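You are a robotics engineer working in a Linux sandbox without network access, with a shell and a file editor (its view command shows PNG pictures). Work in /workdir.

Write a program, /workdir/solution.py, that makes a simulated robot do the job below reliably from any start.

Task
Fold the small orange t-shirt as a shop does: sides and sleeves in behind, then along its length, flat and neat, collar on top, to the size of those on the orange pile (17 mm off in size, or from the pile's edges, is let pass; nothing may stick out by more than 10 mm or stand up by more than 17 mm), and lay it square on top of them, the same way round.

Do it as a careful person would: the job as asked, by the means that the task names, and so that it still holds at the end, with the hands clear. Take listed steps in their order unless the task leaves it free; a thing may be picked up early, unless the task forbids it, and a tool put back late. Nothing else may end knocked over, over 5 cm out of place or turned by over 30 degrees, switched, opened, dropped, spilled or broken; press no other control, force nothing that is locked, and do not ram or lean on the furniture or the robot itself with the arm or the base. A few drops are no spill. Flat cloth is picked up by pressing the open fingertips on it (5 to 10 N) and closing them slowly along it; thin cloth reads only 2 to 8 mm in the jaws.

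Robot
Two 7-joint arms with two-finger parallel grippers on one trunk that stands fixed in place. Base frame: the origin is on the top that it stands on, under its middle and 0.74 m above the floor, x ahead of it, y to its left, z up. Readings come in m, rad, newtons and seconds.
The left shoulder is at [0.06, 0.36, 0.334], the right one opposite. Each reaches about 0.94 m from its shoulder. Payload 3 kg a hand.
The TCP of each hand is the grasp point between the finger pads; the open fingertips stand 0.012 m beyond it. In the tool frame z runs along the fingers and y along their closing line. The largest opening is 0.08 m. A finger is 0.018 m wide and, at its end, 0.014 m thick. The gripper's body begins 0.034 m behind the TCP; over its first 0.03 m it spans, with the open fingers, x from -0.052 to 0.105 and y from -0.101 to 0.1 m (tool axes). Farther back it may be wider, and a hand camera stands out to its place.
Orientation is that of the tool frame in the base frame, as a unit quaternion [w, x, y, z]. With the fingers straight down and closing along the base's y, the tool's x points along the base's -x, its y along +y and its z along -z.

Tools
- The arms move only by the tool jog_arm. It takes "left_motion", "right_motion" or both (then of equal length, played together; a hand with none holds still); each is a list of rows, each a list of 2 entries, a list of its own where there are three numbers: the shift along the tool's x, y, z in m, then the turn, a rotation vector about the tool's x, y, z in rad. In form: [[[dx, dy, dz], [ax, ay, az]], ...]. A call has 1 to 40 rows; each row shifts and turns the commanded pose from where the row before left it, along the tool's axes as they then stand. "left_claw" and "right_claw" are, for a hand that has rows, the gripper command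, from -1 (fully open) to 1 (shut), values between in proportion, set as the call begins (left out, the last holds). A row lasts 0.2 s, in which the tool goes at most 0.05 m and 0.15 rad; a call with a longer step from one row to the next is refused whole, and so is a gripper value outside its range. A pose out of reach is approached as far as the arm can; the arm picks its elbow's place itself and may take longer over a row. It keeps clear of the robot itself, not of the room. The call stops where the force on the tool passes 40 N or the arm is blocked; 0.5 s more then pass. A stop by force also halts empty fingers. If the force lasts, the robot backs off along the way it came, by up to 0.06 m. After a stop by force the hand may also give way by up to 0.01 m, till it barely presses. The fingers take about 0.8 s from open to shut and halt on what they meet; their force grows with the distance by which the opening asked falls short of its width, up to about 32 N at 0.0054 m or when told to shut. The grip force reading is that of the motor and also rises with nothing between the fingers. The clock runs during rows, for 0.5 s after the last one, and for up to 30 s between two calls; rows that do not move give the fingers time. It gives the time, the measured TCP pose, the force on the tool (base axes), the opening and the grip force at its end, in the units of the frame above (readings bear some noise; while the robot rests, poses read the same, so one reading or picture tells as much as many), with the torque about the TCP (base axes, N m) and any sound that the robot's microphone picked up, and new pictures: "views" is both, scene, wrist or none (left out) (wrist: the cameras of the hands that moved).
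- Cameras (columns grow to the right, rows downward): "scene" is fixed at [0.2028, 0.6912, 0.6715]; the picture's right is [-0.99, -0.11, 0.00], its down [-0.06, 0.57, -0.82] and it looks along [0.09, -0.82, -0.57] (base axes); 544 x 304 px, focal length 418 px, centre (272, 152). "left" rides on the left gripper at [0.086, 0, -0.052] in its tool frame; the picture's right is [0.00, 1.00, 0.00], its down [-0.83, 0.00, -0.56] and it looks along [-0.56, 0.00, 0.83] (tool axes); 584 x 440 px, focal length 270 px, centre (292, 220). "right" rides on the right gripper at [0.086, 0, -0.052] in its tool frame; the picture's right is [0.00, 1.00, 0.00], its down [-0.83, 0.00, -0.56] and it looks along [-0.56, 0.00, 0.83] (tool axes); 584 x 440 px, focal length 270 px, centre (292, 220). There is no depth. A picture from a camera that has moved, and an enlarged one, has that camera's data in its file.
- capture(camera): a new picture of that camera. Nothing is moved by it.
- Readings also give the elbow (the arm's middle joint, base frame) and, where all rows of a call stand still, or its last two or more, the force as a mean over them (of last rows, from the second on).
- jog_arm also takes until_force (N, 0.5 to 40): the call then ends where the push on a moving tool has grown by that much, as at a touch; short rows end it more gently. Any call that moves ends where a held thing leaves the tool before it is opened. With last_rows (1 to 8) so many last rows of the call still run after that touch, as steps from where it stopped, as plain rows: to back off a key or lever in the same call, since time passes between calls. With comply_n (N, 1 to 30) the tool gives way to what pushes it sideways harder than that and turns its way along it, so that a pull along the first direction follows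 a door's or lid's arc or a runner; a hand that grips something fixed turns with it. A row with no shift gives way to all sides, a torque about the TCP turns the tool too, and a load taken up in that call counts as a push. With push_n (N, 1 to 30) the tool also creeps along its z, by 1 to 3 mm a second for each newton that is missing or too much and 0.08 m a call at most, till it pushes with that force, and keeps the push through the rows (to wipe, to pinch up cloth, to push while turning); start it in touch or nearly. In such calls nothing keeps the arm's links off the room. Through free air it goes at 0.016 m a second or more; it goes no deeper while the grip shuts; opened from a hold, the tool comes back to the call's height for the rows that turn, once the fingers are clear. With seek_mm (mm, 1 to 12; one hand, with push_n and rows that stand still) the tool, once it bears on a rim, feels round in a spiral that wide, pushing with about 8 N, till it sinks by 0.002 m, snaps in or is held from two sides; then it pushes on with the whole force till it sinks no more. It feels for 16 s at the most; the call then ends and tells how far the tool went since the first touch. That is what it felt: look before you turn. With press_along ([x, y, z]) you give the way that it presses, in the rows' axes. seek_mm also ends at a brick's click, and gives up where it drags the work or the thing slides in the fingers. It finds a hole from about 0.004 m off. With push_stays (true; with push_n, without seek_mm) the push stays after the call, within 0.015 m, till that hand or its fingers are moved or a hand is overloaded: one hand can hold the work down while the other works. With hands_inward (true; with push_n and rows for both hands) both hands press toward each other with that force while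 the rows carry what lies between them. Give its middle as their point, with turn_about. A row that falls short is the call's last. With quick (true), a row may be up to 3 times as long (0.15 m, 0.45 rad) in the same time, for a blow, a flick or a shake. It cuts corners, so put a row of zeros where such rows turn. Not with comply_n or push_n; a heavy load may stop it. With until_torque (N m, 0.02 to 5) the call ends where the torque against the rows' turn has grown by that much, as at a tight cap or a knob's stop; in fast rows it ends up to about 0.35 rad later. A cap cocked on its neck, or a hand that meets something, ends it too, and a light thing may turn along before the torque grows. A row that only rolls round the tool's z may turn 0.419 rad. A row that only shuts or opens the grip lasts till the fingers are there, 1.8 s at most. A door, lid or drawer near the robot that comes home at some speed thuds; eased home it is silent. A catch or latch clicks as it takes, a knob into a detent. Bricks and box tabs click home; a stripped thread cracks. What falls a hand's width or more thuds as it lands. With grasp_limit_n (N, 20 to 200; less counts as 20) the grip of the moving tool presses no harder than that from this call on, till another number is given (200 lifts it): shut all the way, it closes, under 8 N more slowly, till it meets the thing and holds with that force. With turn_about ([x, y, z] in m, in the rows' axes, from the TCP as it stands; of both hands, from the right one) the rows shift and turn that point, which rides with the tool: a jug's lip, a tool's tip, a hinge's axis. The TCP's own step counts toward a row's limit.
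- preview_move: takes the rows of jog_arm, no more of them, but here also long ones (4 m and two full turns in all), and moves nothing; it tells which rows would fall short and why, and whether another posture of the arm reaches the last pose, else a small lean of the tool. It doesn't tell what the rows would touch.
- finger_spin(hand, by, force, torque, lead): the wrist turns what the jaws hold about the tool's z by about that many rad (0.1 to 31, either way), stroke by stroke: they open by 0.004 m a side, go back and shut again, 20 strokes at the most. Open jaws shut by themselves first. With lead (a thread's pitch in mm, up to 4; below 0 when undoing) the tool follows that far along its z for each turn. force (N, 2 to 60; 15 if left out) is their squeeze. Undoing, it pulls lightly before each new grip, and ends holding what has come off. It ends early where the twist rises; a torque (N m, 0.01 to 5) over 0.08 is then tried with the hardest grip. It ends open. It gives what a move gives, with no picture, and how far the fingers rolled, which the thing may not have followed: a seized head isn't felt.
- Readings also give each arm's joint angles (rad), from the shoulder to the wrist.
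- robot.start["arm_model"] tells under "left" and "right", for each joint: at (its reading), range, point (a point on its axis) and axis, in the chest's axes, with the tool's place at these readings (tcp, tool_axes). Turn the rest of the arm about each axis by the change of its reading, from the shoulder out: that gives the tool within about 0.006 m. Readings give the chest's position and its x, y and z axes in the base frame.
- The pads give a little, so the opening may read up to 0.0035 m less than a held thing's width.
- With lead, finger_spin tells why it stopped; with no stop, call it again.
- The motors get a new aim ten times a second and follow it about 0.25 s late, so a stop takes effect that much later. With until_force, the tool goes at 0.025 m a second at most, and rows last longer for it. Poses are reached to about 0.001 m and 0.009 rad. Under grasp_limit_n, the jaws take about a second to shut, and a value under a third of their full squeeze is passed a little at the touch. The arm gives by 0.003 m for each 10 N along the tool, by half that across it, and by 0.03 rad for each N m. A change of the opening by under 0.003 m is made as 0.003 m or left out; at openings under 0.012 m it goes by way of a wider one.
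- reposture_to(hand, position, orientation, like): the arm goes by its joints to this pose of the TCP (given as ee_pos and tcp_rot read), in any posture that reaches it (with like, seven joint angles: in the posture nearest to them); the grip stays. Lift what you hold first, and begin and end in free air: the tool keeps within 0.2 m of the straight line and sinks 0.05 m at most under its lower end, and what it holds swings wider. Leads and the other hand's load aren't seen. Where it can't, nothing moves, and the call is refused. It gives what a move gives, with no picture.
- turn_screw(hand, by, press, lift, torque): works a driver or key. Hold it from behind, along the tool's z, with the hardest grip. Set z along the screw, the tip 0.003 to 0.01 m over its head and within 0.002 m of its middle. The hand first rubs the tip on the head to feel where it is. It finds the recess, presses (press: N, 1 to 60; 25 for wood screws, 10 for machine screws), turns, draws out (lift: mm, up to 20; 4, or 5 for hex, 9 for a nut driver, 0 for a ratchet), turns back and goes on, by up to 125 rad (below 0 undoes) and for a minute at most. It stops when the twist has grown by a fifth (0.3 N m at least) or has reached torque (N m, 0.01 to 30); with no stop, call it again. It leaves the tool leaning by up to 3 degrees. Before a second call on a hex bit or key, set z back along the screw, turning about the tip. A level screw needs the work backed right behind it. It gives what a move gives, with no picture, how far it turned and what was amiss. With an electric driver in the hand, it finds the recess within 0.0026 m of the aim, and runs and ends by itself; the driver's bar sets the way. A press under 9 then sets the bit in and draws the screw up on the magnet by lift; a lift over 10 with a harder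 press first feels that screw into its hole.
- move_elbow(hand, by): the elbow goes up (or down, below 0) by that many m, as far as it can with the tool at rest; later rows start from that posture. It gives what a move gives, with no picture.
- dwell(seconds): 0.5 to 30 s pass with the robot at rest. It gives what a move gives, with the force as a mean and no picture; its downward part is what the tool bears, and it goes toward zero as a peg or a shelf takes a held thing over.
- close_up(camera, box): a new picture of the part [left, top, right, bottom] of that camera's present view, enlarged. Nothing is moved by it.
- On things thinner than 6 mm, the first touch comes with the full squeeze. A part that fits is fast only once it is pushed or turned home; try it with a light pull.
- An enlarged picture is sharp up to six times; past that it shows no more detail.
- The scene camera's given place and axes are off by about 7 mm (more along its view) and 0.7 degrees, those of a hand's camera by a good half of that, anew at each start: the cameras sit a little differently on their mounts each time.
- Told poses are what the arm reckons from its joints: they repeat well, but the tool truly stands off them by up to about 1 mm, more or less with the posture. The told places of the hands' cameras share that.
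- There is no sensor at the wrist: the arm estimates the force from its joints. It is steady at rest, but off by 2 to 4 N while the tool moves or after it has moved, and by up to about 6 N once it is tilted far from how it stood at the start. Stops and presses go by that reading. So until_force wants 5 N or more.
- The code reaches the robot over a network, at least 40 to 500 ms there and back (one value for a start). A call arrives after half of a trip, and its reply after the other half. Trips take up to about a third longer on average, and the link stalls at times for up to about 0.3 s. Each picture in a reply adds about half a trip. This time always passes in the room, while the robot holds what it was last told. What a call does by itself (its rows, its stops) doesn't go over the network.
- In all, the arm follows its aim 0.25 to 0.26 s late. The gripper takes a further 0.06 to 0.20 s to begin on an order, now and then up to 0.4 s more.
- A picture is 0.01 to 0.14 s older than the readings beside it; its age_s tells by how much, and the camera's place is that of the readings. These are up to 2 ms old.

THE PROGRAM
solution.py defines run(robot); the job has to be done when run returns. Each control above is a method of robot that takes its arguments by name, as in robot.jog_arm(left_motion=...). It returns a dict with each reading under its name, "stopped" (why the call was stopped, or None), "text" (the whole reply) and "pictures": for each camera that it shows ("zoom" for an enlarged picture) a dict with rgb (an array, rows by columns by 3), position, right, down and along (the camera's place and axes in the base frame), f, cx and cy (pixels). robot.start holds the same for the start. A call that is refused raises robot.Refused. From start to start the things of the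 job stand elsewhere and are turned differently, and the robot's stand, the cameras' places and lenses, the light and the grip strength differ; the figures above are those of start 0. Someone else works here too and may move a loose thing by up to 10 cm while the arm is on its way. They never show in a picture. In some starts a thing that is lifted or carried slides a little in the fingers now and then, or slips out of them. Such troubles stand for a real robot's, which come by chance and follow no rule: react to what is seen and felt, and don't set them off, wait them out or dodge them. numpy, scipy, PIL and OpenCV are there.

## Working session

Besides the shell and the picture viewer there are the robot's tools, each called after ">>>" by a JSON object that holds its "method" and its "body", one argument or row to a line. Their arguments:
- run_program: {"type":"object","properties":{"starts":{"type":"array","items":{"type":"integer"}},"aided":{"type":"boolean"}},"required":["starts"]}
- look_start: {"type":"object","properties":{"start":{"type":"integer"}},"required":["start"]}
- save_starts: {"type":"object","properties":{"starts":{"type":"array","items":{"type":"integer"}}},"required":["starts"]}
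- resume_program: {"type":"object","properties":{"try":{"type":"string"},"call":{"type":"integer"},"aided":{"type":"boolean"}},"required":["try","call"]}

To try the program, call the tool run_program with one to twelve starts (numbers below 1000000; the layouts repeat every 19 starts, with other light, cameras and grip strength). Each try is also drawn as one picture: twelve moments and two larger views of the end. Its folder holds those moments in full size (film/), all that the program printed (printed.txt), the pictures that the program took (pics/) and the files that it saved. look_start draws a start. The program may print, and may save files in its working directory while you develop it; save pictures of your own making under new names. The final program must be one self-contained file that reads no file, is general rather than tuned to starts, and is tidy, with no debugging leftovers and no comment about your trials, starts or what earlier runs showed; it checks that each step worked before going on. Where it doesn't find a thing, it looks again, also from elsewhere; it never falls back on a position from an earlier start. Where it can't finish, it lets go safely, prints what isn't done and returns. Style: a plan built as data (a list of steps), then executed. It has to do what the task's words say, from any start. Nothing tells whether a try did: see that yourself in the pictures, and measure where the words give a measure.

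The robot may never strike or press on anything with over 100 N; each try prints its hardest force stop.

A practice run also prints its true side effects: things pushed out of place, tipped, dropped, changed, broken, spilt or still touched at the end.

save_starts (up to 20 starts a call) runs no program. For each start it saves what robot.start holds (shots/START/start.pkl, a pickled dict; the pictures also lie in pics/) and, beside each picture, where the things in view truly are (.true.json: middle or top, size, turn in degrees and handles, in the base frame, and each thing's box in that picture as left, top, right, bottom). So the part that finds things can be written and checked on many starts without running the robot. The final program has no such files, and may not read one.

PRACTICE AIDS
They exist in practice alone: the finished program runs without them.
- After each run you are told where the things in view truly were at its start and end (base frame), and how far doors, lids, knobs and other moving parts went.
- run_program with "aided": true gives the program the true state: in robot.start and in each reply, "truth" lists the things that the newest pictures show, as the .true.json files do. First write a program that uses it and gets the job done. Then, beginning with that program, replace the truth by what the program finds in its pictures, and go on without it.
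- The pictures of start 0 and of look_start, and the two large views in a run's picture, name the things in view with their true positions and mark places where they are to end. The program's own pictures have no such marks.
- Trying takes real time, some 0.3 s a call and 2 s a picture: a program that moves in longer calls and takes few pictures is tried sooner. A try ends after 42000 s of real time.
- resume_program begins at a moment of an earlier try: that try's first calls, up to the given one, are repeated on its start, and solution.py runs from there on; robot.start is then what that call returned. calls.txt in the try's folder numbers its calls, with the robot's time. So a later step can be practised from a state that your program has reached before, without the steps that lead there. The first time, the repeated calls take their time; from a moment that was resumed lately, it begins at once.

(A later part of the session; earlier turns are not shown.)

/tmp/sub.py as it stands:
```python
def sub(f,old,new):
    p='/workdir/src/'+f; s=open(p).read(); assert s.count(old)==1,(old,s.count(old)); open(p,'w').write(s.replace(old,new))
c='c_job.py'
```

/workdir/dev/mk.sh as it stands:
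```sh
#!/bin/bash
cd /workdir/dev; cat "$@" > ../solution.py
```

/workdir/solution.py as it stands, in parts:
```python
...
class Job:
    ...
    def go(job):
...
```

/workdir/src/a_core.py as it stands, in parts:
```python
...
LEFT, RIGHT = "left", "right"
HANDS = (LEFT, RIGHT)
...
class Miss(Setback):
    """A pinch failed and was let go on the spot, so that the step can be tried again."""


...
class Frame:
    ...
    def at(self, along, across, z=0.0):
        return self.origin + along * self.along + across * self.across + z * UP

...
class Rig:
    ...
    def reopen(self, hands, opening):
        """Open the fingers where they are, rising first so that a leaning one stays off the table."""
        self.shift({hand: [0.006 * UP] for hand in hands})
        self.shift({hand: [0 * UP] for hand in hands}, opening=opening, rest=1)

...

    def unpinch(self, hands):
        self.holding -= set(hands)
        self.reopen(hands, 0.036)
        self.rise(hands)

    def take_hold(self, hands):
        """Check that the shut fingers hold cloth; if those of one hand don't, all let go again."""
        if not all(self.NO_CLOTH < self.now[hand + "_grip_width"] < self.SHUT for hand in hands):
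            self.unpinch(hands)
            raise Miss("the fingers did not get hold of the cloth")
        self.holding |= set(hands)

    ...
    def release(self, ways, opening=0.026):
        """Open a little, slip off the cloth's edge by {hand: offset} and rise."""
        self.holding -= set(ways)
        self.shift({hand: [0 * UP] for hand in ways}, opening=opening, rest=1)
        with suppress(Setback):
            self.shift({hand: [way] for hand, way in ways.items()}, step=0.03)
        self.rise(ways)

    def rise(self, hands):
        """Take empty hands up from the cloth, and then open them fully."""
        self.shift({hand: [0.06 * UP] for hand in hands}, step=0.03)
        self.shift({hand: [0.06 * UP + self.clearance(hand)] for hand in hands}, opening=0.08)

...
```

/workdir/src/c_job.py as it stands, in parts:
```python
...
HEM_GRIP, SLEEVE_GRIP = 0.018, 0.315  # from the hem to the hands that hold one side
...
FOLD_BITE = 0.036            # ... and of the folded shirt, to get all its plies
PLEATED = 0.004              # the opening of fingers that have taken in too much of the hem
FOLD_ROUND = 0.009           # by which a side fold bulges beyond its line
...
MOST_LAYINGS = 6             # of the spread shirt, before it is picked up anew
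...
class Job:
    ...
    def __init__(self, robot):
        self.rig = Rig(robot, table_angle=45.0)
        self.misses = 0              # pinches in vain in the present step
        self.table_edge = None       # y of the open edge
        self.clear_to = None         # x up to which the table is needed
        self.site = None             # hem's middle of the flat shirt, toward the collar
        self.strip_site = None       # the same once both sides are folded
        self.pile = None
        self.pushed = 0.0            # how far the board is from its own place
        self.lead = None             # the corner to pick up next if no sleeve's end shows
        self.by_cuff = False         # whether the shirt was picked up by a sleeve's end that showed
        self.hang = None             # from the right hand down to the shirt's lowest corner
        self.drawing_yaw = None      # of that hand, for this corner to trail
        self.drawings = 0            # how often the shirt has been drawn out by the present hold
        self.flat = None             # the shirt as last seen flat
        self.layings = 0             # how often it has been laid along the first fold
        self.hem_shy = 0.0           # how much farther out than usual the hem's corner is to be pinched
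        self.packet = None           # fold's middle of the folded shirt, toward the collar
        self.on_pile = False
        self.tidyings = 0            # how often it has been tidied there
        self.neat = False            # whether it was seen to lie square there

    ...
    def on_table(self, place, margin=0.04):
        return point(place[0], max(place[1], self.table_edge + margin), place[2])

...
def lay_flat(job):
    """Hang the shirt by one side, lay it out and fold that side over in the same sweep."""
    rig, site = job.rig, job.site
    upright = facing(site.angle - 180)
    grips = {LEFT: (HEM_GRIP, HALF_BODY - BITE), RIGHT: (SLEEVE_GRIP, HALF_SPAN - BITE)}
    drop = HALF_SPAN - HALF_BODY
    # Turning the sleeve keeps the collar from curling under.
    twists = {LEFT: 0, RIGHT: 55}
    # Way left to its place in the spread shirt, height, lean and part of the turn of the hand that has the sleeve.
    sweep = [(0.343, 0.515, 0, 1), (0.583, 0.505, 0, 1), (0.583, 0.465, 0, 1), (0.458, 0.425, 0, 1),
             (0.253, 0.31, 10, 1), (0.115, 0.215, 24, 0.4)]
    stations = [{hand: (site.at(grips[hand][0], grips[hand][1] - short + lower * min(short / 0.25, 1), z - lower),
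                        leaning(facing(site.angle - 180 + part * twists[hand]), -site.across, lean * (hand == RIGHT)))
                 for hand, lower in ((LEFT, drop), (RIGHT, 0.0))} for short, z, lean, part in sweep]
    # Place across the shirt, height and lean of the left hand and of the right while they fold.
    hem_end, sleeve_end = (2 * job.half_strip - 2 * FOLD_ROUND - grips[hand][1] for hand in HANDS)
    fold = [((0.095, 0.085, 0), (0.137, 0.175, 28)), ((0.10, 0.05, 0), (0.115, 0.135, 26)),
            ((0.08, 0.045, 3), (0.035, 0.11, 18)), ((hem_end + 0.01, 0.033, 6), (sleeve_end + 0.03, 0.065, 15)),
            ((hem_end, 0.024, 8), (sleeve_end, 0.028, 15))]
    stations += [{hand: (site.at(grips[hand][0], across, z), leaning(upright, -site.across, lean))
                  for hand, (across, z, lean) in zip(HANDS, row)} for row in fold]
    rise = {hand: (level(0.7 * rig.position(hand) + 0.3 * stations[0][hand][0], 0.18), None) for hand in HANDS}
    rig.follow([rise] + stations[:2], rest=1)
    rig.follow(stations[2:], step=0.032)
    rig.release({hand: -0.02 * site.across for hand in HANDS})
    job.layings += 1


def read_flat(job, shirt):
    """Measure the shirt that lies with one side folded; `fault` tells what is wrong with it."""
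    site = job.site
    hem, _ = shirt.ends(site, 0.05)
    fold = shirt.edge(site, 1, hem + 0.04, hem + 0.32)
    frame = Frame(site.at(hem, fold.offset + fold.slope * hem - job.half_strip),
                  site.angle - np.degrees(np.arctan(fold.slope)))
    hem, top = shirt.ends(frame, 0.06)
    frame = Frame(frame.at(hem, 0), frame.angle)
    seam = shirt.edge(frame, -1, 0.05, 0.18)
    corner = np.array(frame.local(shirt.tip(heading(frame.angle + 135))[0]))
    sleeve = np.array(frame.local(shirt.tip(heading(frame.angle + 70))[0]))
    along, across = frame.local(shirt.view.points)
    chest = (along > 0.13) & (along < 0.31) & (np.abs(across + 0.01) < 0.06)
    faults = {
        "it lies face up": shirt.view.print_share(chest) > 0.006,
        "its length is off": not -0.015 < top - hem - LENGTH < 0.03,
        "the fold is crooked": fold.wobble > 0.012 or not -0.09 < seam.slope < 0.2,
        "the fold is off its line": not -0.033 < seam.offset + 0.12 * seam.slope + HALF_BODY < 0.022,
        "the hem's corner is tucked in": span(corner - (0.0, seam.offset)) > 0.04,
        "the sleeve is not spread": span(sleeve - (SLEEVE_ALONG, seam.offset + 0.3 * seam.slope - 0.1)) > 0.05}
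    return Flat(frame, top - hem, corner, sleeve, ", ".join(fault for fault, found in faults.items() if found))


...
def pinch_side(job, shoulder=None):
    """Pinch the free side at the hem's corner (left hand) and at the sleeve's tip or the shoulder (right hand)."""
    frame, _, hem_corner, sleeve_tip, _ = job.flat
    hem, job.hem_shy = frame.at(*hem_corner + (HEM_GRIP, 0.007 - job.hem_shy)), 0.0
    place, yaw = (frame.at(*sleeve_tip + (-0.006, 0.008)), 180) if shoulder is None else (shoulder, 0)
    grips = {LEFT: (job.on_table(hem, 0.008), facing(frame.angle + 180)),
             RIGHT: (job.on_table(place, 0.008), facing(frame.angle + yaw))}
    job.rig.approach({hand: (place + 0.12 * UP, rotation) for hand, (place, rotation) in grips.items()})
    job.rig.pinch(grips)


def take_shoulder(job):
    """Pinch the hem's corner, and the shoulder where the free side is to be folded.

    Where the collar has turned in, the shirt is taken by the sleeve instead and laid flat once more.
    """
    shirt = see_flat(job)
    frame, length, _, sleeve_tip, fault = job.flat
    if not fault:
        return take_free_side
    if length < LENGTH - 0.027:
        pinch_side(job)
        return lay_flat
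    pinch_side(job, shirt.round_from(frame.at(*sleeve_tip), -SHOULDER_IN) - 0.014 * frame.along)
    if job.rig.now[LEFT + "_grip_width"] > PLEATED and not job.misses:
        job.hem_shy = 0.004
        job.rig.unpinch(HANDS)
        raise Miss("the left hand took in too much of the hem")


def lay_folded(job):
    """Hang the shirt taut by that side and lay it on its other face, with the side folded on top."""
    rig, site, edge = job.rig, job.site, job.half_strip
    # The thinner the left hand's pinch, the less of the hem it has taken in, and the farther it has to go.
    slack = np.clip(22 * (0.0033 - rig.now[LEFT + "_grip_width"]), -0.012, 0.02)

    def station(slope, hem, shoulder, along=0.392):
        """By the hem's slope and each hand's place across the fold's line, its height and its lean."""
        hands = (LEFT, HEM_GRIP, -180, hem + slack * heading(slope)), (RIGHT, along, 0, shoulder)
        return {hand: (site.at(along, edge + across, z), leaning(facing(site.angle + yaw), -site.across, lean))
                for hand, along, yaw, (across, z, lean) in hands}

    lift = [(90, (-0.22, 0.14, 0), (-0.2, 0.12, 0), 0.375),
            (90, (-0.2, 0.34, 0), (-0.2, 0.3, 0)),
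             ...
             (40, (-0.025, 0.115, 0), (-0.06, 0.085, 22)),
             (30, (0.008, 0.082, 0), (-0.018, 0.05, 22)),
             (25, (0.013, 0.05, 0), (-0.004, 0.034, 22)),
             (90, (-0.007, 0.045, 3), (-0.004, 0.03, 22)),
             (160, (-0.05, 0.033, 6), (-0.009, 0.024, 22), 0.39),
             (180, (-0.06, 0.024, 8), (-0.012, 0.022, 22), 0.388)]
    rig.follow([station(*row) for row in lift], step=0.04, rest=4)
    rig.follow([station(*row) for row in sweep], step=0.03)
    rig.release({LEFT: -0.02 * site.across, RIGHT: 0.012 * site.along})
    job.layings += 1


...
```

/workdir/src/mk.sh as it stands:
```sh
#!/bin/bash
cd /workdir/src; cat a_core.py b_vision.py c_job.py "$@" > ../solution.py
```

View /tmp/v.png

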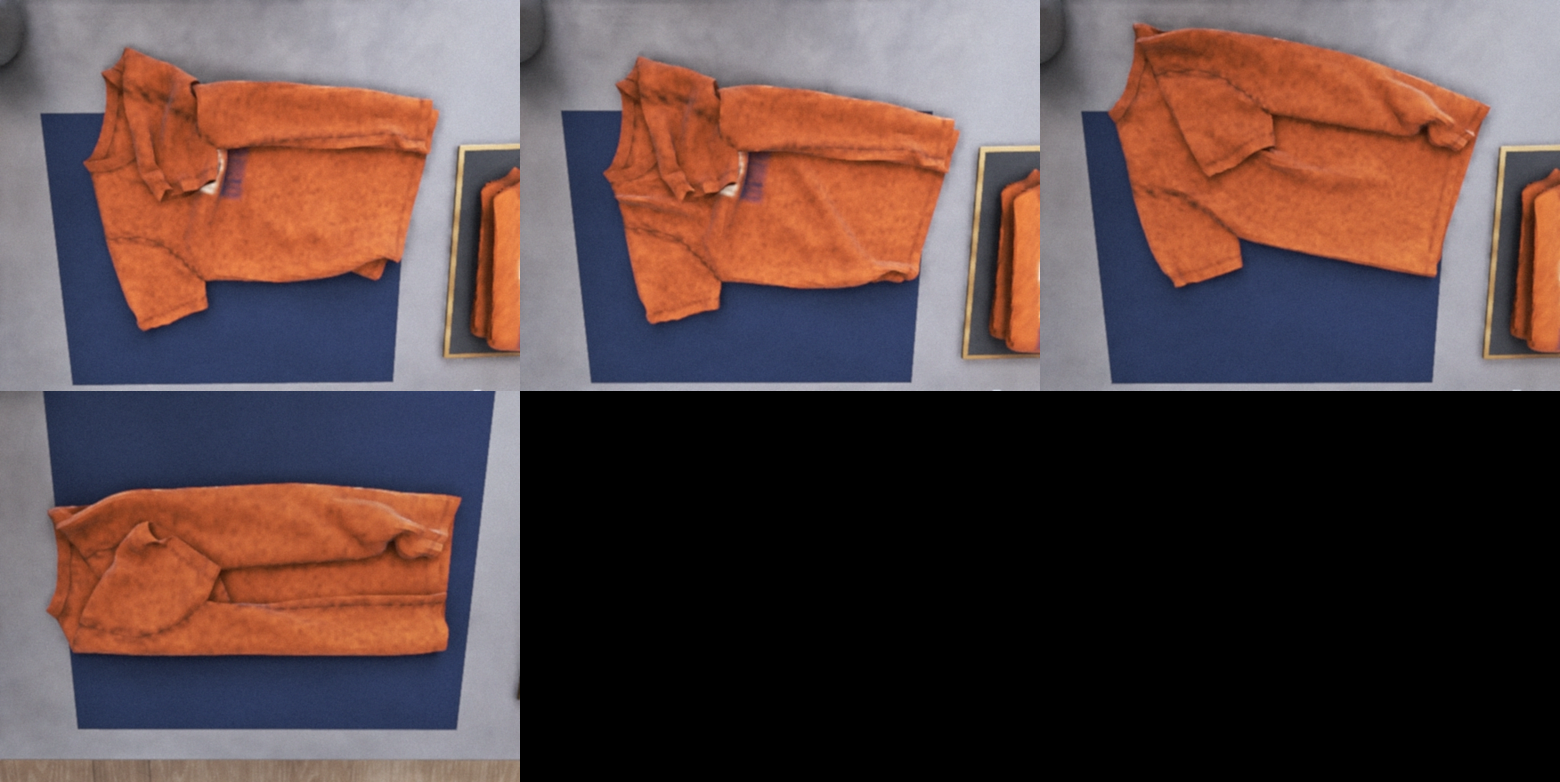

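```bash
cd /workdir && python3 - <<'E'
exec(open('/tmp/sub.py').read())
sub(c,"    hem, job.hem_shy = frame.at(*hem_corner + (HEM_GRIP, 0.007 - job.hem_shy)), 0.0\n","")
sub(c,"job.on_table(hem, 0.008)","job.on_table(frame.at(*hem_corner + (HEM_GRIP, 0.007)), 0.008)")
sub(c,"""    if job.rig.now[LEFT + "_grip_width"] > PLEATED and not job.misses:
        job.hem_shy = 0.004
        job.rig.unpinch(HANDS)
        raise Miss("the left hand took in too much of the hem")
""","")
sub(c,"        self.hem_shy = 0.0           # how much farther out than usual the hem's corner is to be pinched\n","        self.pleated = False         # whether it was last laid with a pleat of the hem in the fingers\n")
sub(c,"# the opening of fingers that have taken in too much of the hem","# the opening of fingers that hold a pleat of the hem")
sub('a_core.py',"""    def unpinch(self, hands):
        self.holding -= set(hands)
        self.reopen(hands, 0.036)
        self.rise(hands)

""","")
sub('a_core.py',"""            self.unpinch(hands)
            raise Miss""","""            self.reopen(hands, 0.036)
            self.rise(hands)
            raise Miss""")
sub('a_core.py','A pinch failed and was let go on the spot','A pinch got no cloth and was let go on the spot')
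sub(c,"""    rig, site, edge = job.rig, job.site, job.half_strip
    # The thinner the left hand's pinch, the less of the hem it has taken in, and the farther it has to go.
    slack = np.clip(22 * (0.0033 - rig.now[LEFT + "_grip_width"]), -0.012, 0.02)
""","""    rig, site, edge, pinch = job.rig, job.site, job.half_strip, job.rig.now[LEFT + "_grip_width"]
    # The thinner the left hand's pinch, the less of the hem it has taken in, and the farther it has to go.
    slack = np.clip(22 * (0.0033 - pinch), -0.012, 0.02)
""")
sub(c,"""RIGHT: 0.012 * site.along})
    job.layings += 1
""","""RIGHT: 0.012 * site.along})
    job.layings, job.pleated = job.layings + 1, pinch > PLEATED
""")
sub(c,"""    rig.release({hand: -0.02 * site.across for hand in HANDS})
    job.layings += 1
""","""    rig.release({hand: -0.02 * site.across for hand in HANDS})
    job.layings, job.pleated = job.layings + 1, False
""")
sub(c,"""        "the hem's corner is tucked in":""","""        "the folded side is pleated": job.pleated and job.layings < MOST_LAYINGS - 1,
        "the hem's corner is tucked in":""")
E
src/mk.sh && python3 -c "import solution" && python3 -m pyflakes solution.py; diff /tmp/src_bak_12/c_job.py src/c_job.py; diff /tmp/src_bak_12/a_core.py src/a_core.py; awk 'length>120' solution.py
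```

```text
10c10
< SHOULDER_IN = 0.184          # from the tip of a sleeve to where the side fold meets the shoulder
---
> SHOULDER_IN = 0.179          # from the tip of a sleeve to where the side fold meets the shoulder
14a15
> PLEATED = 0.004              # the opening of fingers that hold a pleat of the hem
29c30,31
< PATIENCE = 1800              # seconds after which a step is not tried again
---
> PATIENCE = 2700              # seconds after which a step is not tried again
> REFOLDING = 1000             # seconds to allow for folding the shirt anew
44a47
>         self.misses = 0              # pinches in vain in the present step
57a61
>         self.pleated = False         # whether it was last laid with a pleat of the hem in the fingers
195c199,203
<     rig.pinch_corner(RIGHT, tip, way, yaw)
---
>     if job.misses < MOST_MISSES - 1:
>         rig.pinch_corner(RIGHT, tip, way, yaw)
>     else:
>         # A thick, round corner slips out of the fingers; its top ply does not.
>         rig.pinch({RIGHT: (tip - 0.028 * way + 0.014 * UP, facing(yaw))}, 0.05, 7, rows=8)
364c372
<     job.layings += 1
---
>     job.layings, job.pleated = job.layings + 1, False
384c392
<         "the fold is crooked": fold.wobble > 0.012 or not -0.13 < seam.slope < 0.2,
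---
>         "the fold is crooked": fold.wobble > 0.012 or not -0.09 < seam.slope < 0.2,
385a394
>         "the folded side is pleated": job.pleated and job.layings < MOST_LAYINGS - 1,
430c439
<     rig, site, edge = job.rig, job.site, job.half_strip
---
>     rig, site, edge, pinch = job.rig, job.site, job.half_strip, job.rig.now[LEFT + "_grip_width"]
432c441
<     slack = np.clip(22 * (0.0033 - rig.now[LEFT + "_grip_width"]), -0.012, 0.02)
---
>     slack = np.clip(22 * (0.0033 - pinch), -0.012, 0.02)
457c466
<     job.layings += 1
---
>     job.layings, job.pleated = job.layings + 1, pinch > PLEATED
651c660
<     if not job.neat and job.rig.now["time_s"] < PATIENCE - 600:
---
>     if not job.neat and job.rig.now["time_s"] < PATIENCE - REFOLDING:
713c722
<     spots = {LEFT: point(0.42, -0.1, 0.05), RIGHT: point(0.13, -0.26, 0.05)}
---
>     spots = {LEFT: point(0.42, -0.1, 0.05), RIGHT: point(0.14, -0.245, 0.05)}
746c755
<     index, misses, setbacks = 0, 0, 0
---
>     index, setbacks = 0, 0
750c759
<             back_to, misses = step.action(job), 0
---
>             back_to, job.misses = step.action(job), 0
753,754c762,763
<             back_to, misses, setbacks = step.action, misses + 1, setbacks + 1
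<             if misses == MOST_MISSES or not isinstance(setback, Miss):
---
>             back_to, job.misses, setbacks = step.action, job.misses + 1, setbacks + 1
>             if job.misses == MOST_MISSES or not isinstance(setback, Miss):
756c765
<                 back_to, misses = step.again_from, 0
---
>                 back_to, job.misses = step.again_from, 0
python3.13: No module named pyflakes
```

>>> {"method": "run_program", "body": {
  "starts": [143,144,145,146,147,148,149,150,151,152,153,154]
}}

```text
start 143: the program ran to its end; ended at 443 s after 200 calls; force stops 0; side effects: none; picture: runs/064_start143/film.png
truly, at the start (base frame, m): small orange t-shirt middle [0.467, 0.026, 0.022], its own corners (two of the hem, then the upper outer ends) [[0.522, 0.019, 0.003], [0.461, 0.023, 0.002], [0.472, 0.096, 0.001], [0.443, -0.095, 0.002]], the middle of its top edge [0.41, 0.021, 0.002], 22% lying open; folded orange t-shirt middle [0.593, 0.248, 0.037], turned 38.0 degrees; folded orange t-shirt middle [0.589, 0.258, 0.016], turned 35.0 degrees; shirt board middle [0.586, 0.249, 0.003], turned 36.0 degrees
truly, at the end (base frame, m): small orange t-shirt middle [0.609, 0.226, 0.062], its own corners (two of the hem, then the upper outer ends) [[0.505, 0.276, 0.065], [0.585, 0.302, 0.055], [0.533, 0.214, 0.056], [0.614, 0.277, 0.072]], the middle of its top edge [0.526, 0.307, 0.051], 26% lying open; folded orange t-shirt middle [0.599, 0.238, 0.037], turned 43.0 degrees; folded orange t-shirt middle [0.592, 0.244, 0.016], turned 40.0 degrees
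The shirt lies folded on the pile.

start 144: the program ran to its end; ended at 370 s after 173 calls; force stops 0; side effects: none; picture: runs/064_start144/film.png
truly, at the start (base frame, m): small orange t-shirt middle [0.405, 0.122, 0.022], its own corners (two of the hem, then the upper outer ends) [[0.457, 0.103, 0.003], [0.398, 0.12, 0.002], [0.424, 0.189, 0.001], [0.356, 0.009, 0.002]], the middle of its top edge [0.347, 0.129, 0.002], 22% lying open; folded orange t-shirt middle [0.634, 0.386, 0.037], turned 60.0 degrees; folded orange t-shirt middle [0.618, 0.384, 0.016], turned 57.0 degrees; shirt board middle [0.627, 0.384, 0.003], turned 59.0 degrees
truly, at the end (base frame, m): small orange t-shirt middle [0.648, 0.381, 0.059], its own corners (two of the hem, then the upper outer ends) [[0.548, 0.421, 0.055], [0.554, 0.483, 0.058], [0.624, 0.318, 0.056], [0.663, 0.423, 0.06]], the middle of its top edge [0.55, 0.418, 0.061], 27% lying open; folded orange t-shirt middle [0.631, 0.39, 0.037], turned 65.0 degrees; folded orange t-shirt middle [0.619, 0.39, 0.016], turned 63.0 degrees; shirt board middle [0.625, 0.388, 0.003], turned 64.0 degrees
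The shirt lies folded on the pile.

start 145: the program ran to its end; ended at 500 s after 233 calls; force stops 0; side effects: none; picture: runs/064_start145/film.png
truly, at the start (base frame, m): small orange t-shirt middle [0.2, 0.043, 0.022], its own corners (two of the hem, then the upper outer ends) [[0.254, 0.033, 0.003], [0.193, 0.041, 0.002], [0.209, 0.113, 0.001], [0.168, -0.076, 0.002]], the middle of its top edge [0.142, 0.041, 0.002], 22% lying open; folded orange t-shirt middle [0.488, 0.31, 0.037], turned 55.0 degrees; folded orange t-shirt middle [0.471, 0.309, 0.016], turned 52.0 degrees; shirt board middle [0.481, 0.309, 0.003], turned 54.0 degrees
truly, at the end (base frame, m): small orange t-shirt middle [0.505, 0.303, 0.058], its own corners (two of the hem, then the upper outer ends) [[0.358, 0.276, 0.028], [0.447, 0.424, 0.056], [0.472, 0.267, 0.055], [0.539, 0.337, 0.068]], the middle of its top edge [0.421, 0.377, 0.054], 28% lying open; folded orange t-shirt middle [0.493, 0.31, 0.037], turned 55.0 degrees; folded orange t-shirt middle [0.476, 0.307, 0.016], turned 55.0 degrees; shirt board middle [0.485, 0.307, 0.003], turned 56.0 degrees
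The shirt lies folded on the pile.

start 146: the program ran to its end; ended at 381 s after 198 calls; force stops 0; side effects: none; picture: runs/064_start146/film.png
truly, at the start (base frame, m): small orange t-shirt middle [0.351, 0.061, 0.022], its own corners (two of the hem, then the upper outer ends) [[0.399, 0.032, 0.003], [0.344, 0.061, 0.002], [0.384, 0.123, 0.001], [0.28, -0.04, 0.002]], the middle of its top edge [0.296, 0.079, 0.002], 22% lying open; folded orange t-shirt middle [0.572, 0.166, 0.037], turned 45.0 degrees; folded orange t-shirt middle [0.563, 0.171, 0.016], turned 42.0 degrees; shirt board middle [0.565, 0.166, 0.003], turned 43.0 degrees
truly, at the end (base frame, m): small orange t-shirt middle [0.61, 0.175, 0.061], its own corners (two of the hem, then the upper outer ends) [[0.479, 0.192, 0.049], [0.577, 0.271, 0.056], [0.565, 0.167, 0.063], [0.636, 0.22, 0.069]], the middle of its top edge [0.521, 0.25, 0.049], 27% lying open
The shirt lies folded on the pile.

start 147: the program ran to its end; ended at 1246 s after 641 calls; force stops 0; side effects: none; picture: runs/064_start147/film.png
truly, at the start (base frame, m): small orange t-shirt middle [0.248, 0.156, 0.022], its own corners (two of the hem, then the upper outer ends) [[0.298, 0.132, 0.003], [0.241, 0.155, 0.002], [0.275, 0.22, 0.001], [0.187, 0.049, 0.002]], the middle of its top edge [0.192, 0.169, 0.002], 22% lying open; folded orange t-shirt middle [0.51, 0.29, 0.037], turned 60.0 degrees; folded orange t-shirt middle [0.494, 0.288, 0.016], turned 58.0 degrees; shirt board middle [0.503, 0.289, 0.003], turned 59.0 degrees
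truly, at the end (base frame, m): small orange t-shirt middle [0.528, 0.283, 0.061], its own corners (two of the hem, then the upper outer ends) [[0.444, 0.291, 0.051], [0.472, 0.361, 0.053], [0.491, 0.283, 0.06], [0.531, 0.316, 0.07]], the middle of its top edge [0.419, 0.333, 0.049], 29% lying open; folded orange t-shirt middle [0.52, 0.287, 0.037], turned 65.0 degrees; folded orange t-shirt middle [0.508, 0.286, 0.016], turned 62.0 degrees; shirt board middle [0.514, 0.285, 0.003], turned 64.0 degrees
Could not take it by the hem and the shoulder: the shirt has not opened out.
Could not take the other sleeve: the left hand does not hold the hem's corner.
Could not take the other sleeve: the left hand does not hold the hem's corner.
Could not take the other sleeve: the left hand does not hold the hem's corner.
Could not take the corner of its hem: the right hand does not hold a sleeve's end.
Could not take the other sleeve: the left hand does not hold the hem's corner.
The shirt lies folded on the pile.

start 148: the program ran to its end; ended at 418 s after 214 calls; force stops 0; side effects: none; picture: runs/064_start148/film.png
truly, at the start (base frame, m): small orange t-shirt middle [0.289, 0.151, 0.022], its own corners (two of the hem, then the upper outer ends) [[0.342, 0.134, 0.003], [0.282, 0.149, 0.002], [0.307, 0.219, 0.001], [0.244, 0.036, 0.002]], the middle of its top edge [0.232, 0.156, 0.002], 22% lying open; folded orange t-shirt middle [0.561, 0.423, 0.037], turned 66.0 degrees; folded orange t-shirt middle [0.549, 0.423, 0.016], turned 63.0 degrees; shirt board middle [0.554, 0.421, 0.003], turned 65.0 degrees
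truly, at the end (base frame, m): small orange t-shirt middle [0.57, 0.434, 0.06], its own corners (two of the hem, then the upper outer ends) [[0.474, 0.416, 0.05], [0.51, 0.521, 0.05], [0.546, 0.43, 0.058], [0.56, 0.47, 0.07]], the middle of its top edge [0.444, 0.453, 0.049], 29% lying open; folded orange t-shirt middle [0.555, 0.432, 0.037], turned 73.0 degrees; folded orange t-shirt middle [0.547, 0.434, 0.016], turned 70.0 degrees; shirt board middle [0.549, 0.43, 0.003], turned 72.0 degrees
The shirt lies folded on the pile.

start 149: the program ran to its end; ended at 443 s after 200 calls; force stops 0; side effects: none; picture: runs/064_start149/film.png
truly, at the start (base frame, m): small orange t-shirt middle [0.389, 0.03, 0.022], its own corners (two of the hem, then the upper outer ends) [[0.445, 0.028, 0.003], [0.383, 0.026, 0.002], [0.387, 0.1, 0.001], [0.378, -0.093, 0.002]], the middle of its top edge [0.332, 0.019, 0.002], 22% lying open; folded orange t-shirt middle [0.645, 0.24, 0.037], turned 45.0 degrees; folded orange t-shirt middle [0.635, 0.245, 0.016], turned 43.0 degrees; shirt board middle [0.638, 0.24, 0.003], turned 44.0 degrees
truly, at the end (base frame, m): small orange t-shirt middle [0.632, 0.209, 0.061], its own corners (two of the hem, then the upper outer ends) [[0.506, 0.251, 0.051], [0.571, 0.295, 0.054], [0.576, 0.186, 0.058], [0.664, 0.245, 0.07]], the middle of its top edge [0.549, 0.281, 0.059], 25% lying open
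The shirt lies folded on the pile.

start 150: the program ran to its end; ended at 376 s after 186 calls; force stops 0; side effects: none; picture: runs/064_start150/film.png
truly, at the start (base frame, m): small orange t-shirt middle [0.276, 0.008, 0.022], its own corners (two of the hem, then the upper outer ends) [[0.331, -0.005, 0.003], [0.27, 0.006, 0.002], [0.288, 0.077, 0.001], [0.241, -0.11, 0.002]], the middle of its top edge [0.219, 0.008, 0.002], 22% lying open; folded orange t-shirt middle [0.623, 0.245, 0.037], turned 28.0 degrees; folded orange t-shirt middle [0.616, 0.251, 0.016], turned 25.0 degrees; shirt board middle [0.617, 0.247, 0.003], turned 27.0 degrees
truly, at the end (base frame, m): small orange t-shirt middle [0.622, 0.213, 0.06], its own corners (two of the hem, then the upper outer ends) [[0.496, 0.273, 0.058], [0.604, 0.34, 0.057], [0.577, 0.196, 0.053], [0.656, 0.245, 0.069]], the middle of its top edge [0.565, 0.303, 0.054], 27% lying open
The shirt lies folded on the pile.

start 151: the program ran to its end; ended at 445 s after 197 calls; force stops 0; side effects: none; picture: runs/064_start151/film.png
truly, at the start (base frame, m): small orange t-shirt middle [0.213, -0.051, 0.022], its own corners (two of the hem, then the upper outer ends) [[0.262, -0.078, 0.003], [0.206, -0.051, 0.002], [0.243, 0.012, 0.001], [0.147, -0.155, 0.002]], the middle of its top edge [0.157, -0.035, 0.002], 22% lying open; folded orange t-shirt middle [0.422, 0.192, 0.037], turned 57.0 degrees; folded orange t-shirt middle [0.406, 0.19, 0.016], turned 54.0 degrees; shirt board middle [0.415, 0.191, 0.003], turned 56.0 degrees
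truly, at the end (base frame, m): small orange t-shirt middle [0.465, 0.166, 0.059], its own corners (two of the hem, then the upper outer ends) [[0.338, 0.176, 0.049], [0.376, 0.248, 0.054], [0.44, 0.122, 0.057], [0.482, 0.199, 0.065]], the middle of its top edge [0.356, 0.188, 0.063], 27% lying open; folded orange t-shirt middle [0.446, 0.179, 0.037], turned 64.0 degrees; folded orange t-shirt middle [0.432, 0.178, 0.016], turned 61.0 degrees
The shirt lies folded on the pile.

start 152: the program ran to its end; ended at 471 s after 213 calls; force stops 0; side effects: none; picture: runs/064_start152/film.png
truly, at the start (base frame, m): small orange t-shirt middle [0.178, 0.033, 0.022], its own corners (two of the hem, then the upper outer ends) [[0.227, 0.007, 0.003], [0.171, 0.033, 0.002], [0.208, 0.097, 0.001], [0.114, -0.072, 0.002]], the middle of its top edge [0.122, 0.048, 0.002], 22% lying open; folded orange t-shirt middle [0.448, 0.304, 0.037], turned 57.0 degrees; folded orange t-shirt middle [0.432, 0.303, 0.016], turned 54.0 degrees; shirt board middle [0.441, 0.303, 0.003], turned 55.0 degrees
truly, at the end (base frame, m): small orange t-shirt middle [0.483, 0.311, 0.06], its own corners (two of the hem, then the upper outer ends) [[0.343, 0.315, 0.049], [0.395, 0.39, 0.052], [0.44, 0.287, 0.057], [0.524, 0.352, 0.065]], the middle of its top edge [0.394, 0.362, 0.063], 26% lying open; folded orange t-shirt middle [0.468, 0.316, 0.037], turned 60.0 degrees; folded orange t-shirt middle [0.452, 0.314, 0.016], turned 58.0 degrees; shirt board middle [0.461, 0.314, 0.003], turned 59.0 degrees
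The shirt lies folded on the pile.

start 153: the program ran to its end; ended at 1068 s after 529 calls; force stops 0; side effects: none; picture: runs/064_start153/film.png
truly, at the start (base frame, m): small orange t-shirt middle [0.265, 0.038, 0.022], its own corners (two of the hem, then the upper outer ends) [[0.316, 0.015, 0.003], [0.258, 0.037, 0.002], [0.291, 0.103, 0.001], [0.207, -0.071, 0.002]], the middle of its top edge [0.209, 0.049, 0.002], 22% lying open; folded orange t-shirt middle [0.531, 0.274, 0.037], turned 51.0 degrees; folded orange t-shirt middle [0.517, 0.276, 0.016], turned 49.0 degrees; shirt board middle [0.524, 0.274, 0.003], turned 50.0 degrees
truly, at the end (base frame, m): small orange t-shirt middle [0.546, 0.265, 0.059], its own corners (two of the hem, then the upper outer ends) [[0.446, 0.291, 0.053], [0.471, 0.375, 0.056], [0.497, 0.247, 0.056], [0.572, 0.311, 0.064]], the middle of its top edge [0.45, 0.318, 0.055], 27% lying open; folded orange t-shirt middle [0.537, 0.275, 0.037], turned 56.0 degrees; folded orange t-shirt middle [0.521, 0.274, 0.016], turned 53.0 degrees; shirt board middle [0.53, 0.274, 0.003], turned 54.0 degrees
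Could not fold it along its length: the arm was stopped: stopped in row 4 (left hand): the arm was blocked (arm near the other arm); the commanded pose is now the measured one.
Could not take the corner of its hem: the right hand does not hold a sleeve's end.
Could not take the corner of its hem: the right hand does not hold a sleeve's end.
Could not take it by the hem and the shoulder: the shirt has not opened out.
Could not take the other sleeve: the left hand does not hold the hem's corner.
Could not take the corner of its hem: the right hand does not hold a sleeve's end.
The shirt lies folded on the pile.

start 154: the program ran to its end; ended at 416 s after 212 calls; force stops 0; side effects: none; picture: runs/064_start154/film.png
truly, at the start (base frame, m): small orange t-shirt middle [0.333, 0.108, 0.022], its own corners (two of the hem, then the upper outer ends) [[0.388, 0.105, 0.003], [0.326, 0.104, 0.002], [0.332, 0.178, 0.001], [0.319, -0.015, 0.001]], the middle of its top edge [0.276, 0.097, 0.002], 22% lying open; folded orange t-shirt middle [0.67, 0.362, 0.037], turned 23.0 degrees; folded orange t-shirt middle [0.661, 0.365, 0.016], turned 20.0 degrees; shirt board middle [0.664, 0.365, 0.003], turned 22.0 degrees
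truly, at the end (base frame, m): small orange t-shirt middle [0.675, 0.359, 0.061], its own corners (two of the hem, then the upper outer ends) [[0.631, 0.443, 0.056], [0.666, 0.46, 0.058], [0.639, 0.363, 0.061], [0.698, 0.359, 0.068]], the middle of its top edge [0.601, 0.446, 0.053], 28% lying open; folded orange t-shirt middle [0.664, 0.374, 0.037], turned 29.0 degrees; folded orange t-shirt middle [0.657, 0.381, 0.016], turned 26.0 degrees; shirt board middle [0.658, 0.377, 0.003], turned 28.0 degrees
The shirt lies folded on the pile.
```

```bash
cd /workdir; cp solution.py /tmp/final_2.py; ls runs/064_start143 runs/064_start143/pics | head -20; python3 dev/f1.py runs/064_start14[3-8]
```

```text
runs/064_start143:
calls.txt
film
film.png
pics
printed.txt
solution.py

runs/064_start143/pics:
000_left.json
000_left.png
000_right.json
000_right.png
000_scene.json
000_scene.png
005_zoom.json
005_zoom.png
009_zoom.json
009_zoom.png
011_zoom.json
064_start143 208_zoom.png ends [0.006 0.004] sides [ 0.03  -0.     0.052 -0.004] summit [-0.062  0.022] 0.093 True pile [0.226 0.186]
064_start143 217_zoom.png ends [0.006 0.001] sides [ 0.027 -0.     0.05  -0.004] summit [-0.028  0.026] 0.089 True pile [0.226 0.186]
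064_start143 227_zoom.png ends [ 0.006 -0.   ] sides [ 0.027 -0.     0.052 -0.004] summit [0.018 0.018] 0.089 True pile [0.226 0.186]
064_start143 237_zoom.png ends [ 0.006 -0.   ] sides [ 0.022 -0.     0.049 -0.004] summit [-0.07  0.03] 0.087 True pile [0.226 0.186]
064_start144 196_zoom.png ends [ 0.004 -0.001] sides [0.002 0.004 0.066 0.003] summit [-0.084 -0.068] 0.075 True pile [0.226 0.186]
064_start145 249_zoom.png ends [-0.001 -0.003] sides [0.069 0.019 0.054 0.001] summit [-0.032  0.044] 0.08 True pile [0.226 0.186]
064_start145 260_zoom.png ends [-0.001 -0.004] sides [0.057 0.01  0.051 0.005] summit [-0.036  0.044] 0.08 True pile [0.226 0.186]
064_start145 272_zoom.png ends [-0.    -0.006] sides [0.031 0.005 0.051 0.007] summit [-0.034  0.042] 0.079 True pile [0.226 0.186]
064_start146 202_zoom.png ends [0.003 0.005] sides [0.001 0.    0.041 0.002] summit [-0.018  0.032] 0.083 True pile [0.226 0.188]
064_start146 212_zoom.png ends [0.003 0.002] sides [-0.     0.001  0.036  0.003] summit [-0.08  0.03] 0.082 True pile [0.226 0.188]
064_start146 222_zoom.png ends [0.004 0.002] sides [0.001 0.    0.041 0.002] summit [-0.026  0.04 ] 0.083 True pile [0.226 0.188]
064_start146 232_zoom.png ends [0.004 0.002] sides [-0.005  0.     0.034  0.002] summit [0.014 0.026] 0.082 True pile [0.226 0.188]
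064_start147 663_zoom.png ends [-0.001  0.005] sides [0.025 0.008 0.025 0.004] summit [0.014 0.032] 0.087 True pile [0.225 0.187]
064_start147 680_zoom.png ends [-0.001  0.005] sides [0.016 0.006 0.028 0.005] summit [-0.032  0.046] 0.085 True pile [0.225 0.187]
064_start147 689_zoom.png ends [-0.001  0.005] sides [0.016 0.006 0.02  0.005] summit [0.02 0.04] 0.084 True pile [0.225 0.187]
064_start147 698_zoom.png ends [-0.001  0.006] sides [0.016 0.006 0.035 0.006] summit [-0.08   0.034] 0.083 True pile [0.225 0.187]
064_start148 206_zoom.png ends [0.005 0.009] sides [-0.004  0.005  0.035  0.006] summit [-0.034  0.052] 0.087 True pile [0.225 0.186]
064_start148 216_zoom.png ends [0.005 0.009] sides [-0.003  0.005  0.035  0.008] summit [0.036 0.06 ] 0.084 True pile [0.225 0.186]
064_start148 232_zoom.png ends [0.005 0.009] sides [0.001 0.005 0.03  0.006] summit [0.04  0.066] 0.083 True pile [0.225 0.186]
064_start148 241_zoom.png ends [0.005 0.01 ] sides [0.001 0.005 0.028 0.006] summit [0.022 0.066] 0.084 True pile [0.225 0.186]
```

View /tmp/v.png

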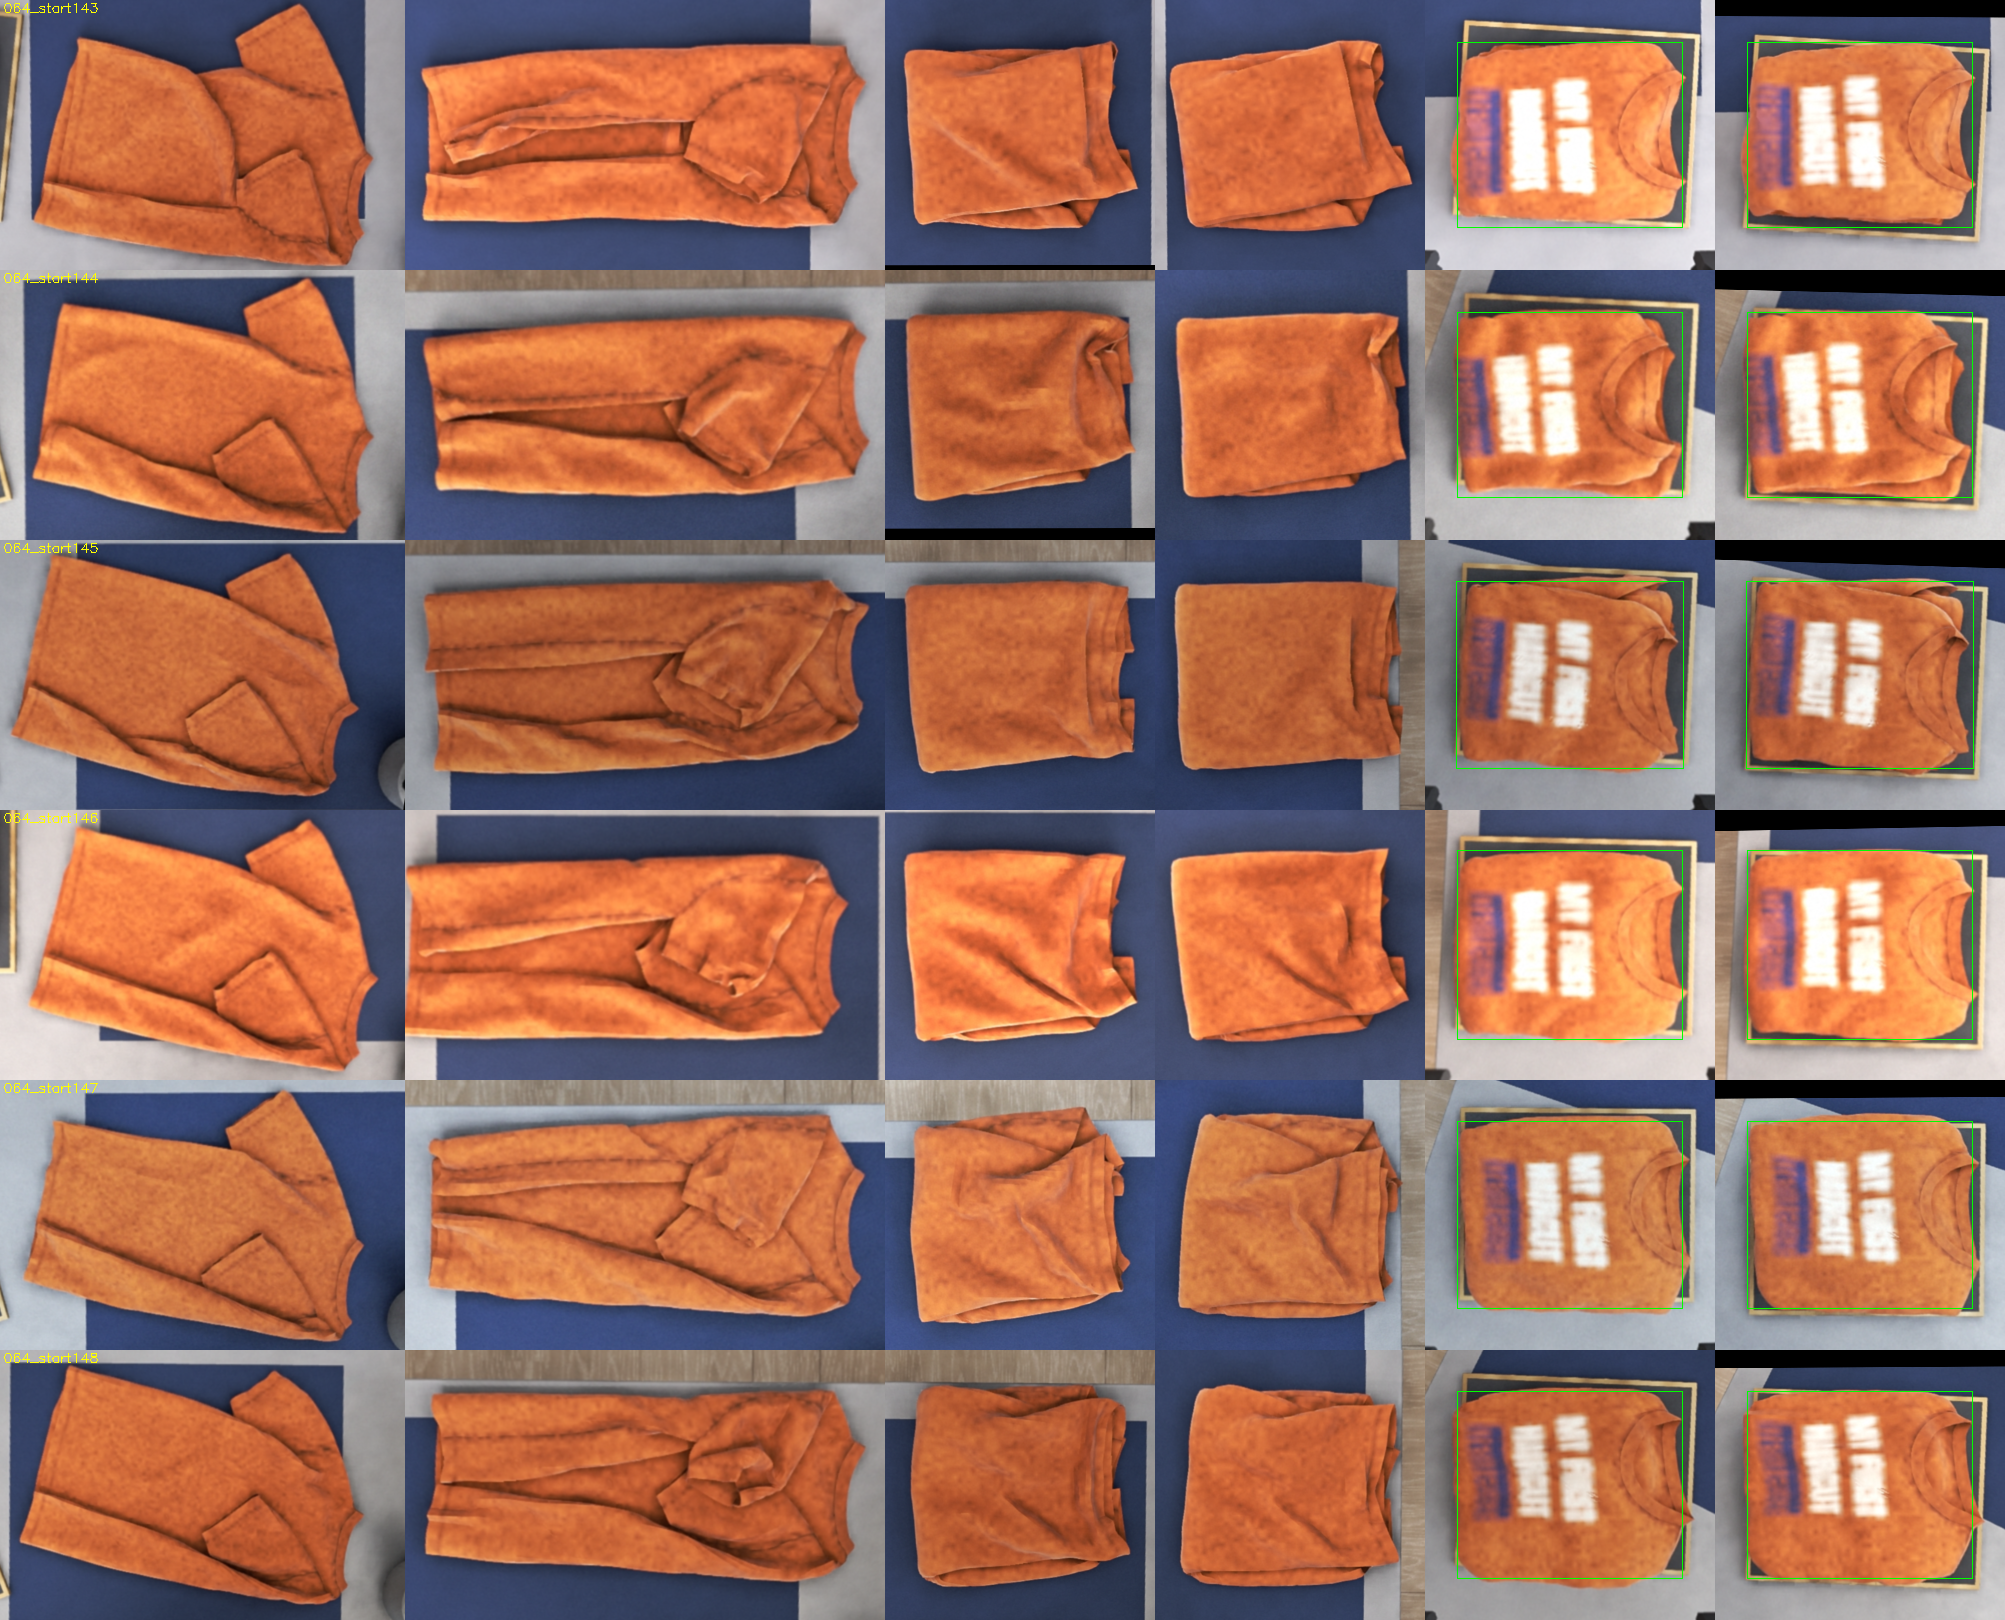

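```bash
cd /workdir && python3 dev/f1.py runs/064_start149 runs/064_start15[0-4]; ls -la --time-style=full-iso runs/064_start*/film.png | awk '{print $7,$9}'
```

```text
064_start149 206_zoom.png ends [-0.001  0.   ] sides [ 0.031  0.001 -0.004 -0.004] summit [0.032 0.018] 0.082 True pile [0.223 0.185]
064_start149 216_zoom.png ends [-0.001  0.   ] sides [ 0.033  0.001 -0.006 -0.004] summit [-0.044  0.032] 0.079 True pile [0.223 0.185]
064_start149 226_zoom.png ends [-0.001  0.   ] sides [ 0.03   0.001 -0.007 -0.004] summit [-0.048  0.024] 0.079 True pile [0.223 0.185]
064_start149 235_zoom.png ends [-0.  0.] sides [ 0.03   0.001 -0.008 -0.004] summit [0.002 0.038] 0.078 True pile [0.223 0.185]
064_start150 210_zoom.png ends [0.003 0.002] sides [ 0.056  0.003 -0.036 -0.001] summit [-0.024  0.032] 0.082 True pile [0.225 0.188]
064_start150 220_zoom.png ends [0.003 0.001] sides [ 0.056  0.003 -0.039  0.001] summit [0.036 0.02 ] 0.08 True pile [0.225 0.188]
064_start151 210_zoom.png ends [ 0.01  -0.009] sides [ 0.016  0.009 -0.094 -0.   ] summit [-0.04   0.046] 0.076 True pile [0.225 0.186]
064_start151 222_zoom.png ends [ 0.01  -0.009] sides [ 0.     0.005 -0.094 -0.   ] summit [-0.05  0.04] 0.077 True pile [0.225 0.186]
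064_start152 251_zoom.png ends [-0.001 -0.001] sides [ 0.055 -0.     0.006 -0.002] summit [-0.074  0.02 ] 0.079 True pile [0.225 0.186]
064_start153 572_zoom.png ends [0.007 0.005] sides [ 0.013  0.005 -0.031 -0.   ] summit [-0.058  0.012] 0.081 True pile [0.226 0.187]
064_start153 582_zoom.png ends [0.007 0.005] sides [ 0.014  0.005 -0.034 -0.   ] summit [0.046 0.064] 0.077 True pile [0.226 0.187]
064_start154 195_zoom.png ends [ 0.004 -0.012] sides [-0.007  0.007 -0.088  0.009] summit [0.018 0.024] 0.085 True pile [0.226 0.187]
064_start154 219_zoom.png ends [ 0.004 -0.008] sides [-0.015  0.006 -0.065  0.007] summit [-0.036  0.034] 0.081 True pile [0.226 0.187]
064_start154 236_zoom.png ends [ 0.004 -0.007] sides [-0.004  0.006 -0.056  0.007] summit [0.032 0.036] 0.081 True pile [0.226 0.187]
00:00:00.000000000 runs/064_start143/film.png
00:00:00.000000000 runs/064_start144/film.png
00:00:00.000000000 runs/064_start145/film.png
00:00:00.000000000 runs/064_start146/film.png
00:00:00.000000000 runs/064_start147/film.png
00:00:00.000000000 runs/064_start148/film.png
00:00:00.000000000 runs/064_start149/film.png
00:00:00.000000000 runs/064_start150/film.png
00:00:00.000000000 runs/064_start151/film.png
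00:00:00.000000000 runs/064_start152/film.png
00:00:00.000000000 runs/064_start153/film.png
00:00:00.000000000 runs/064_start154/film.png
```

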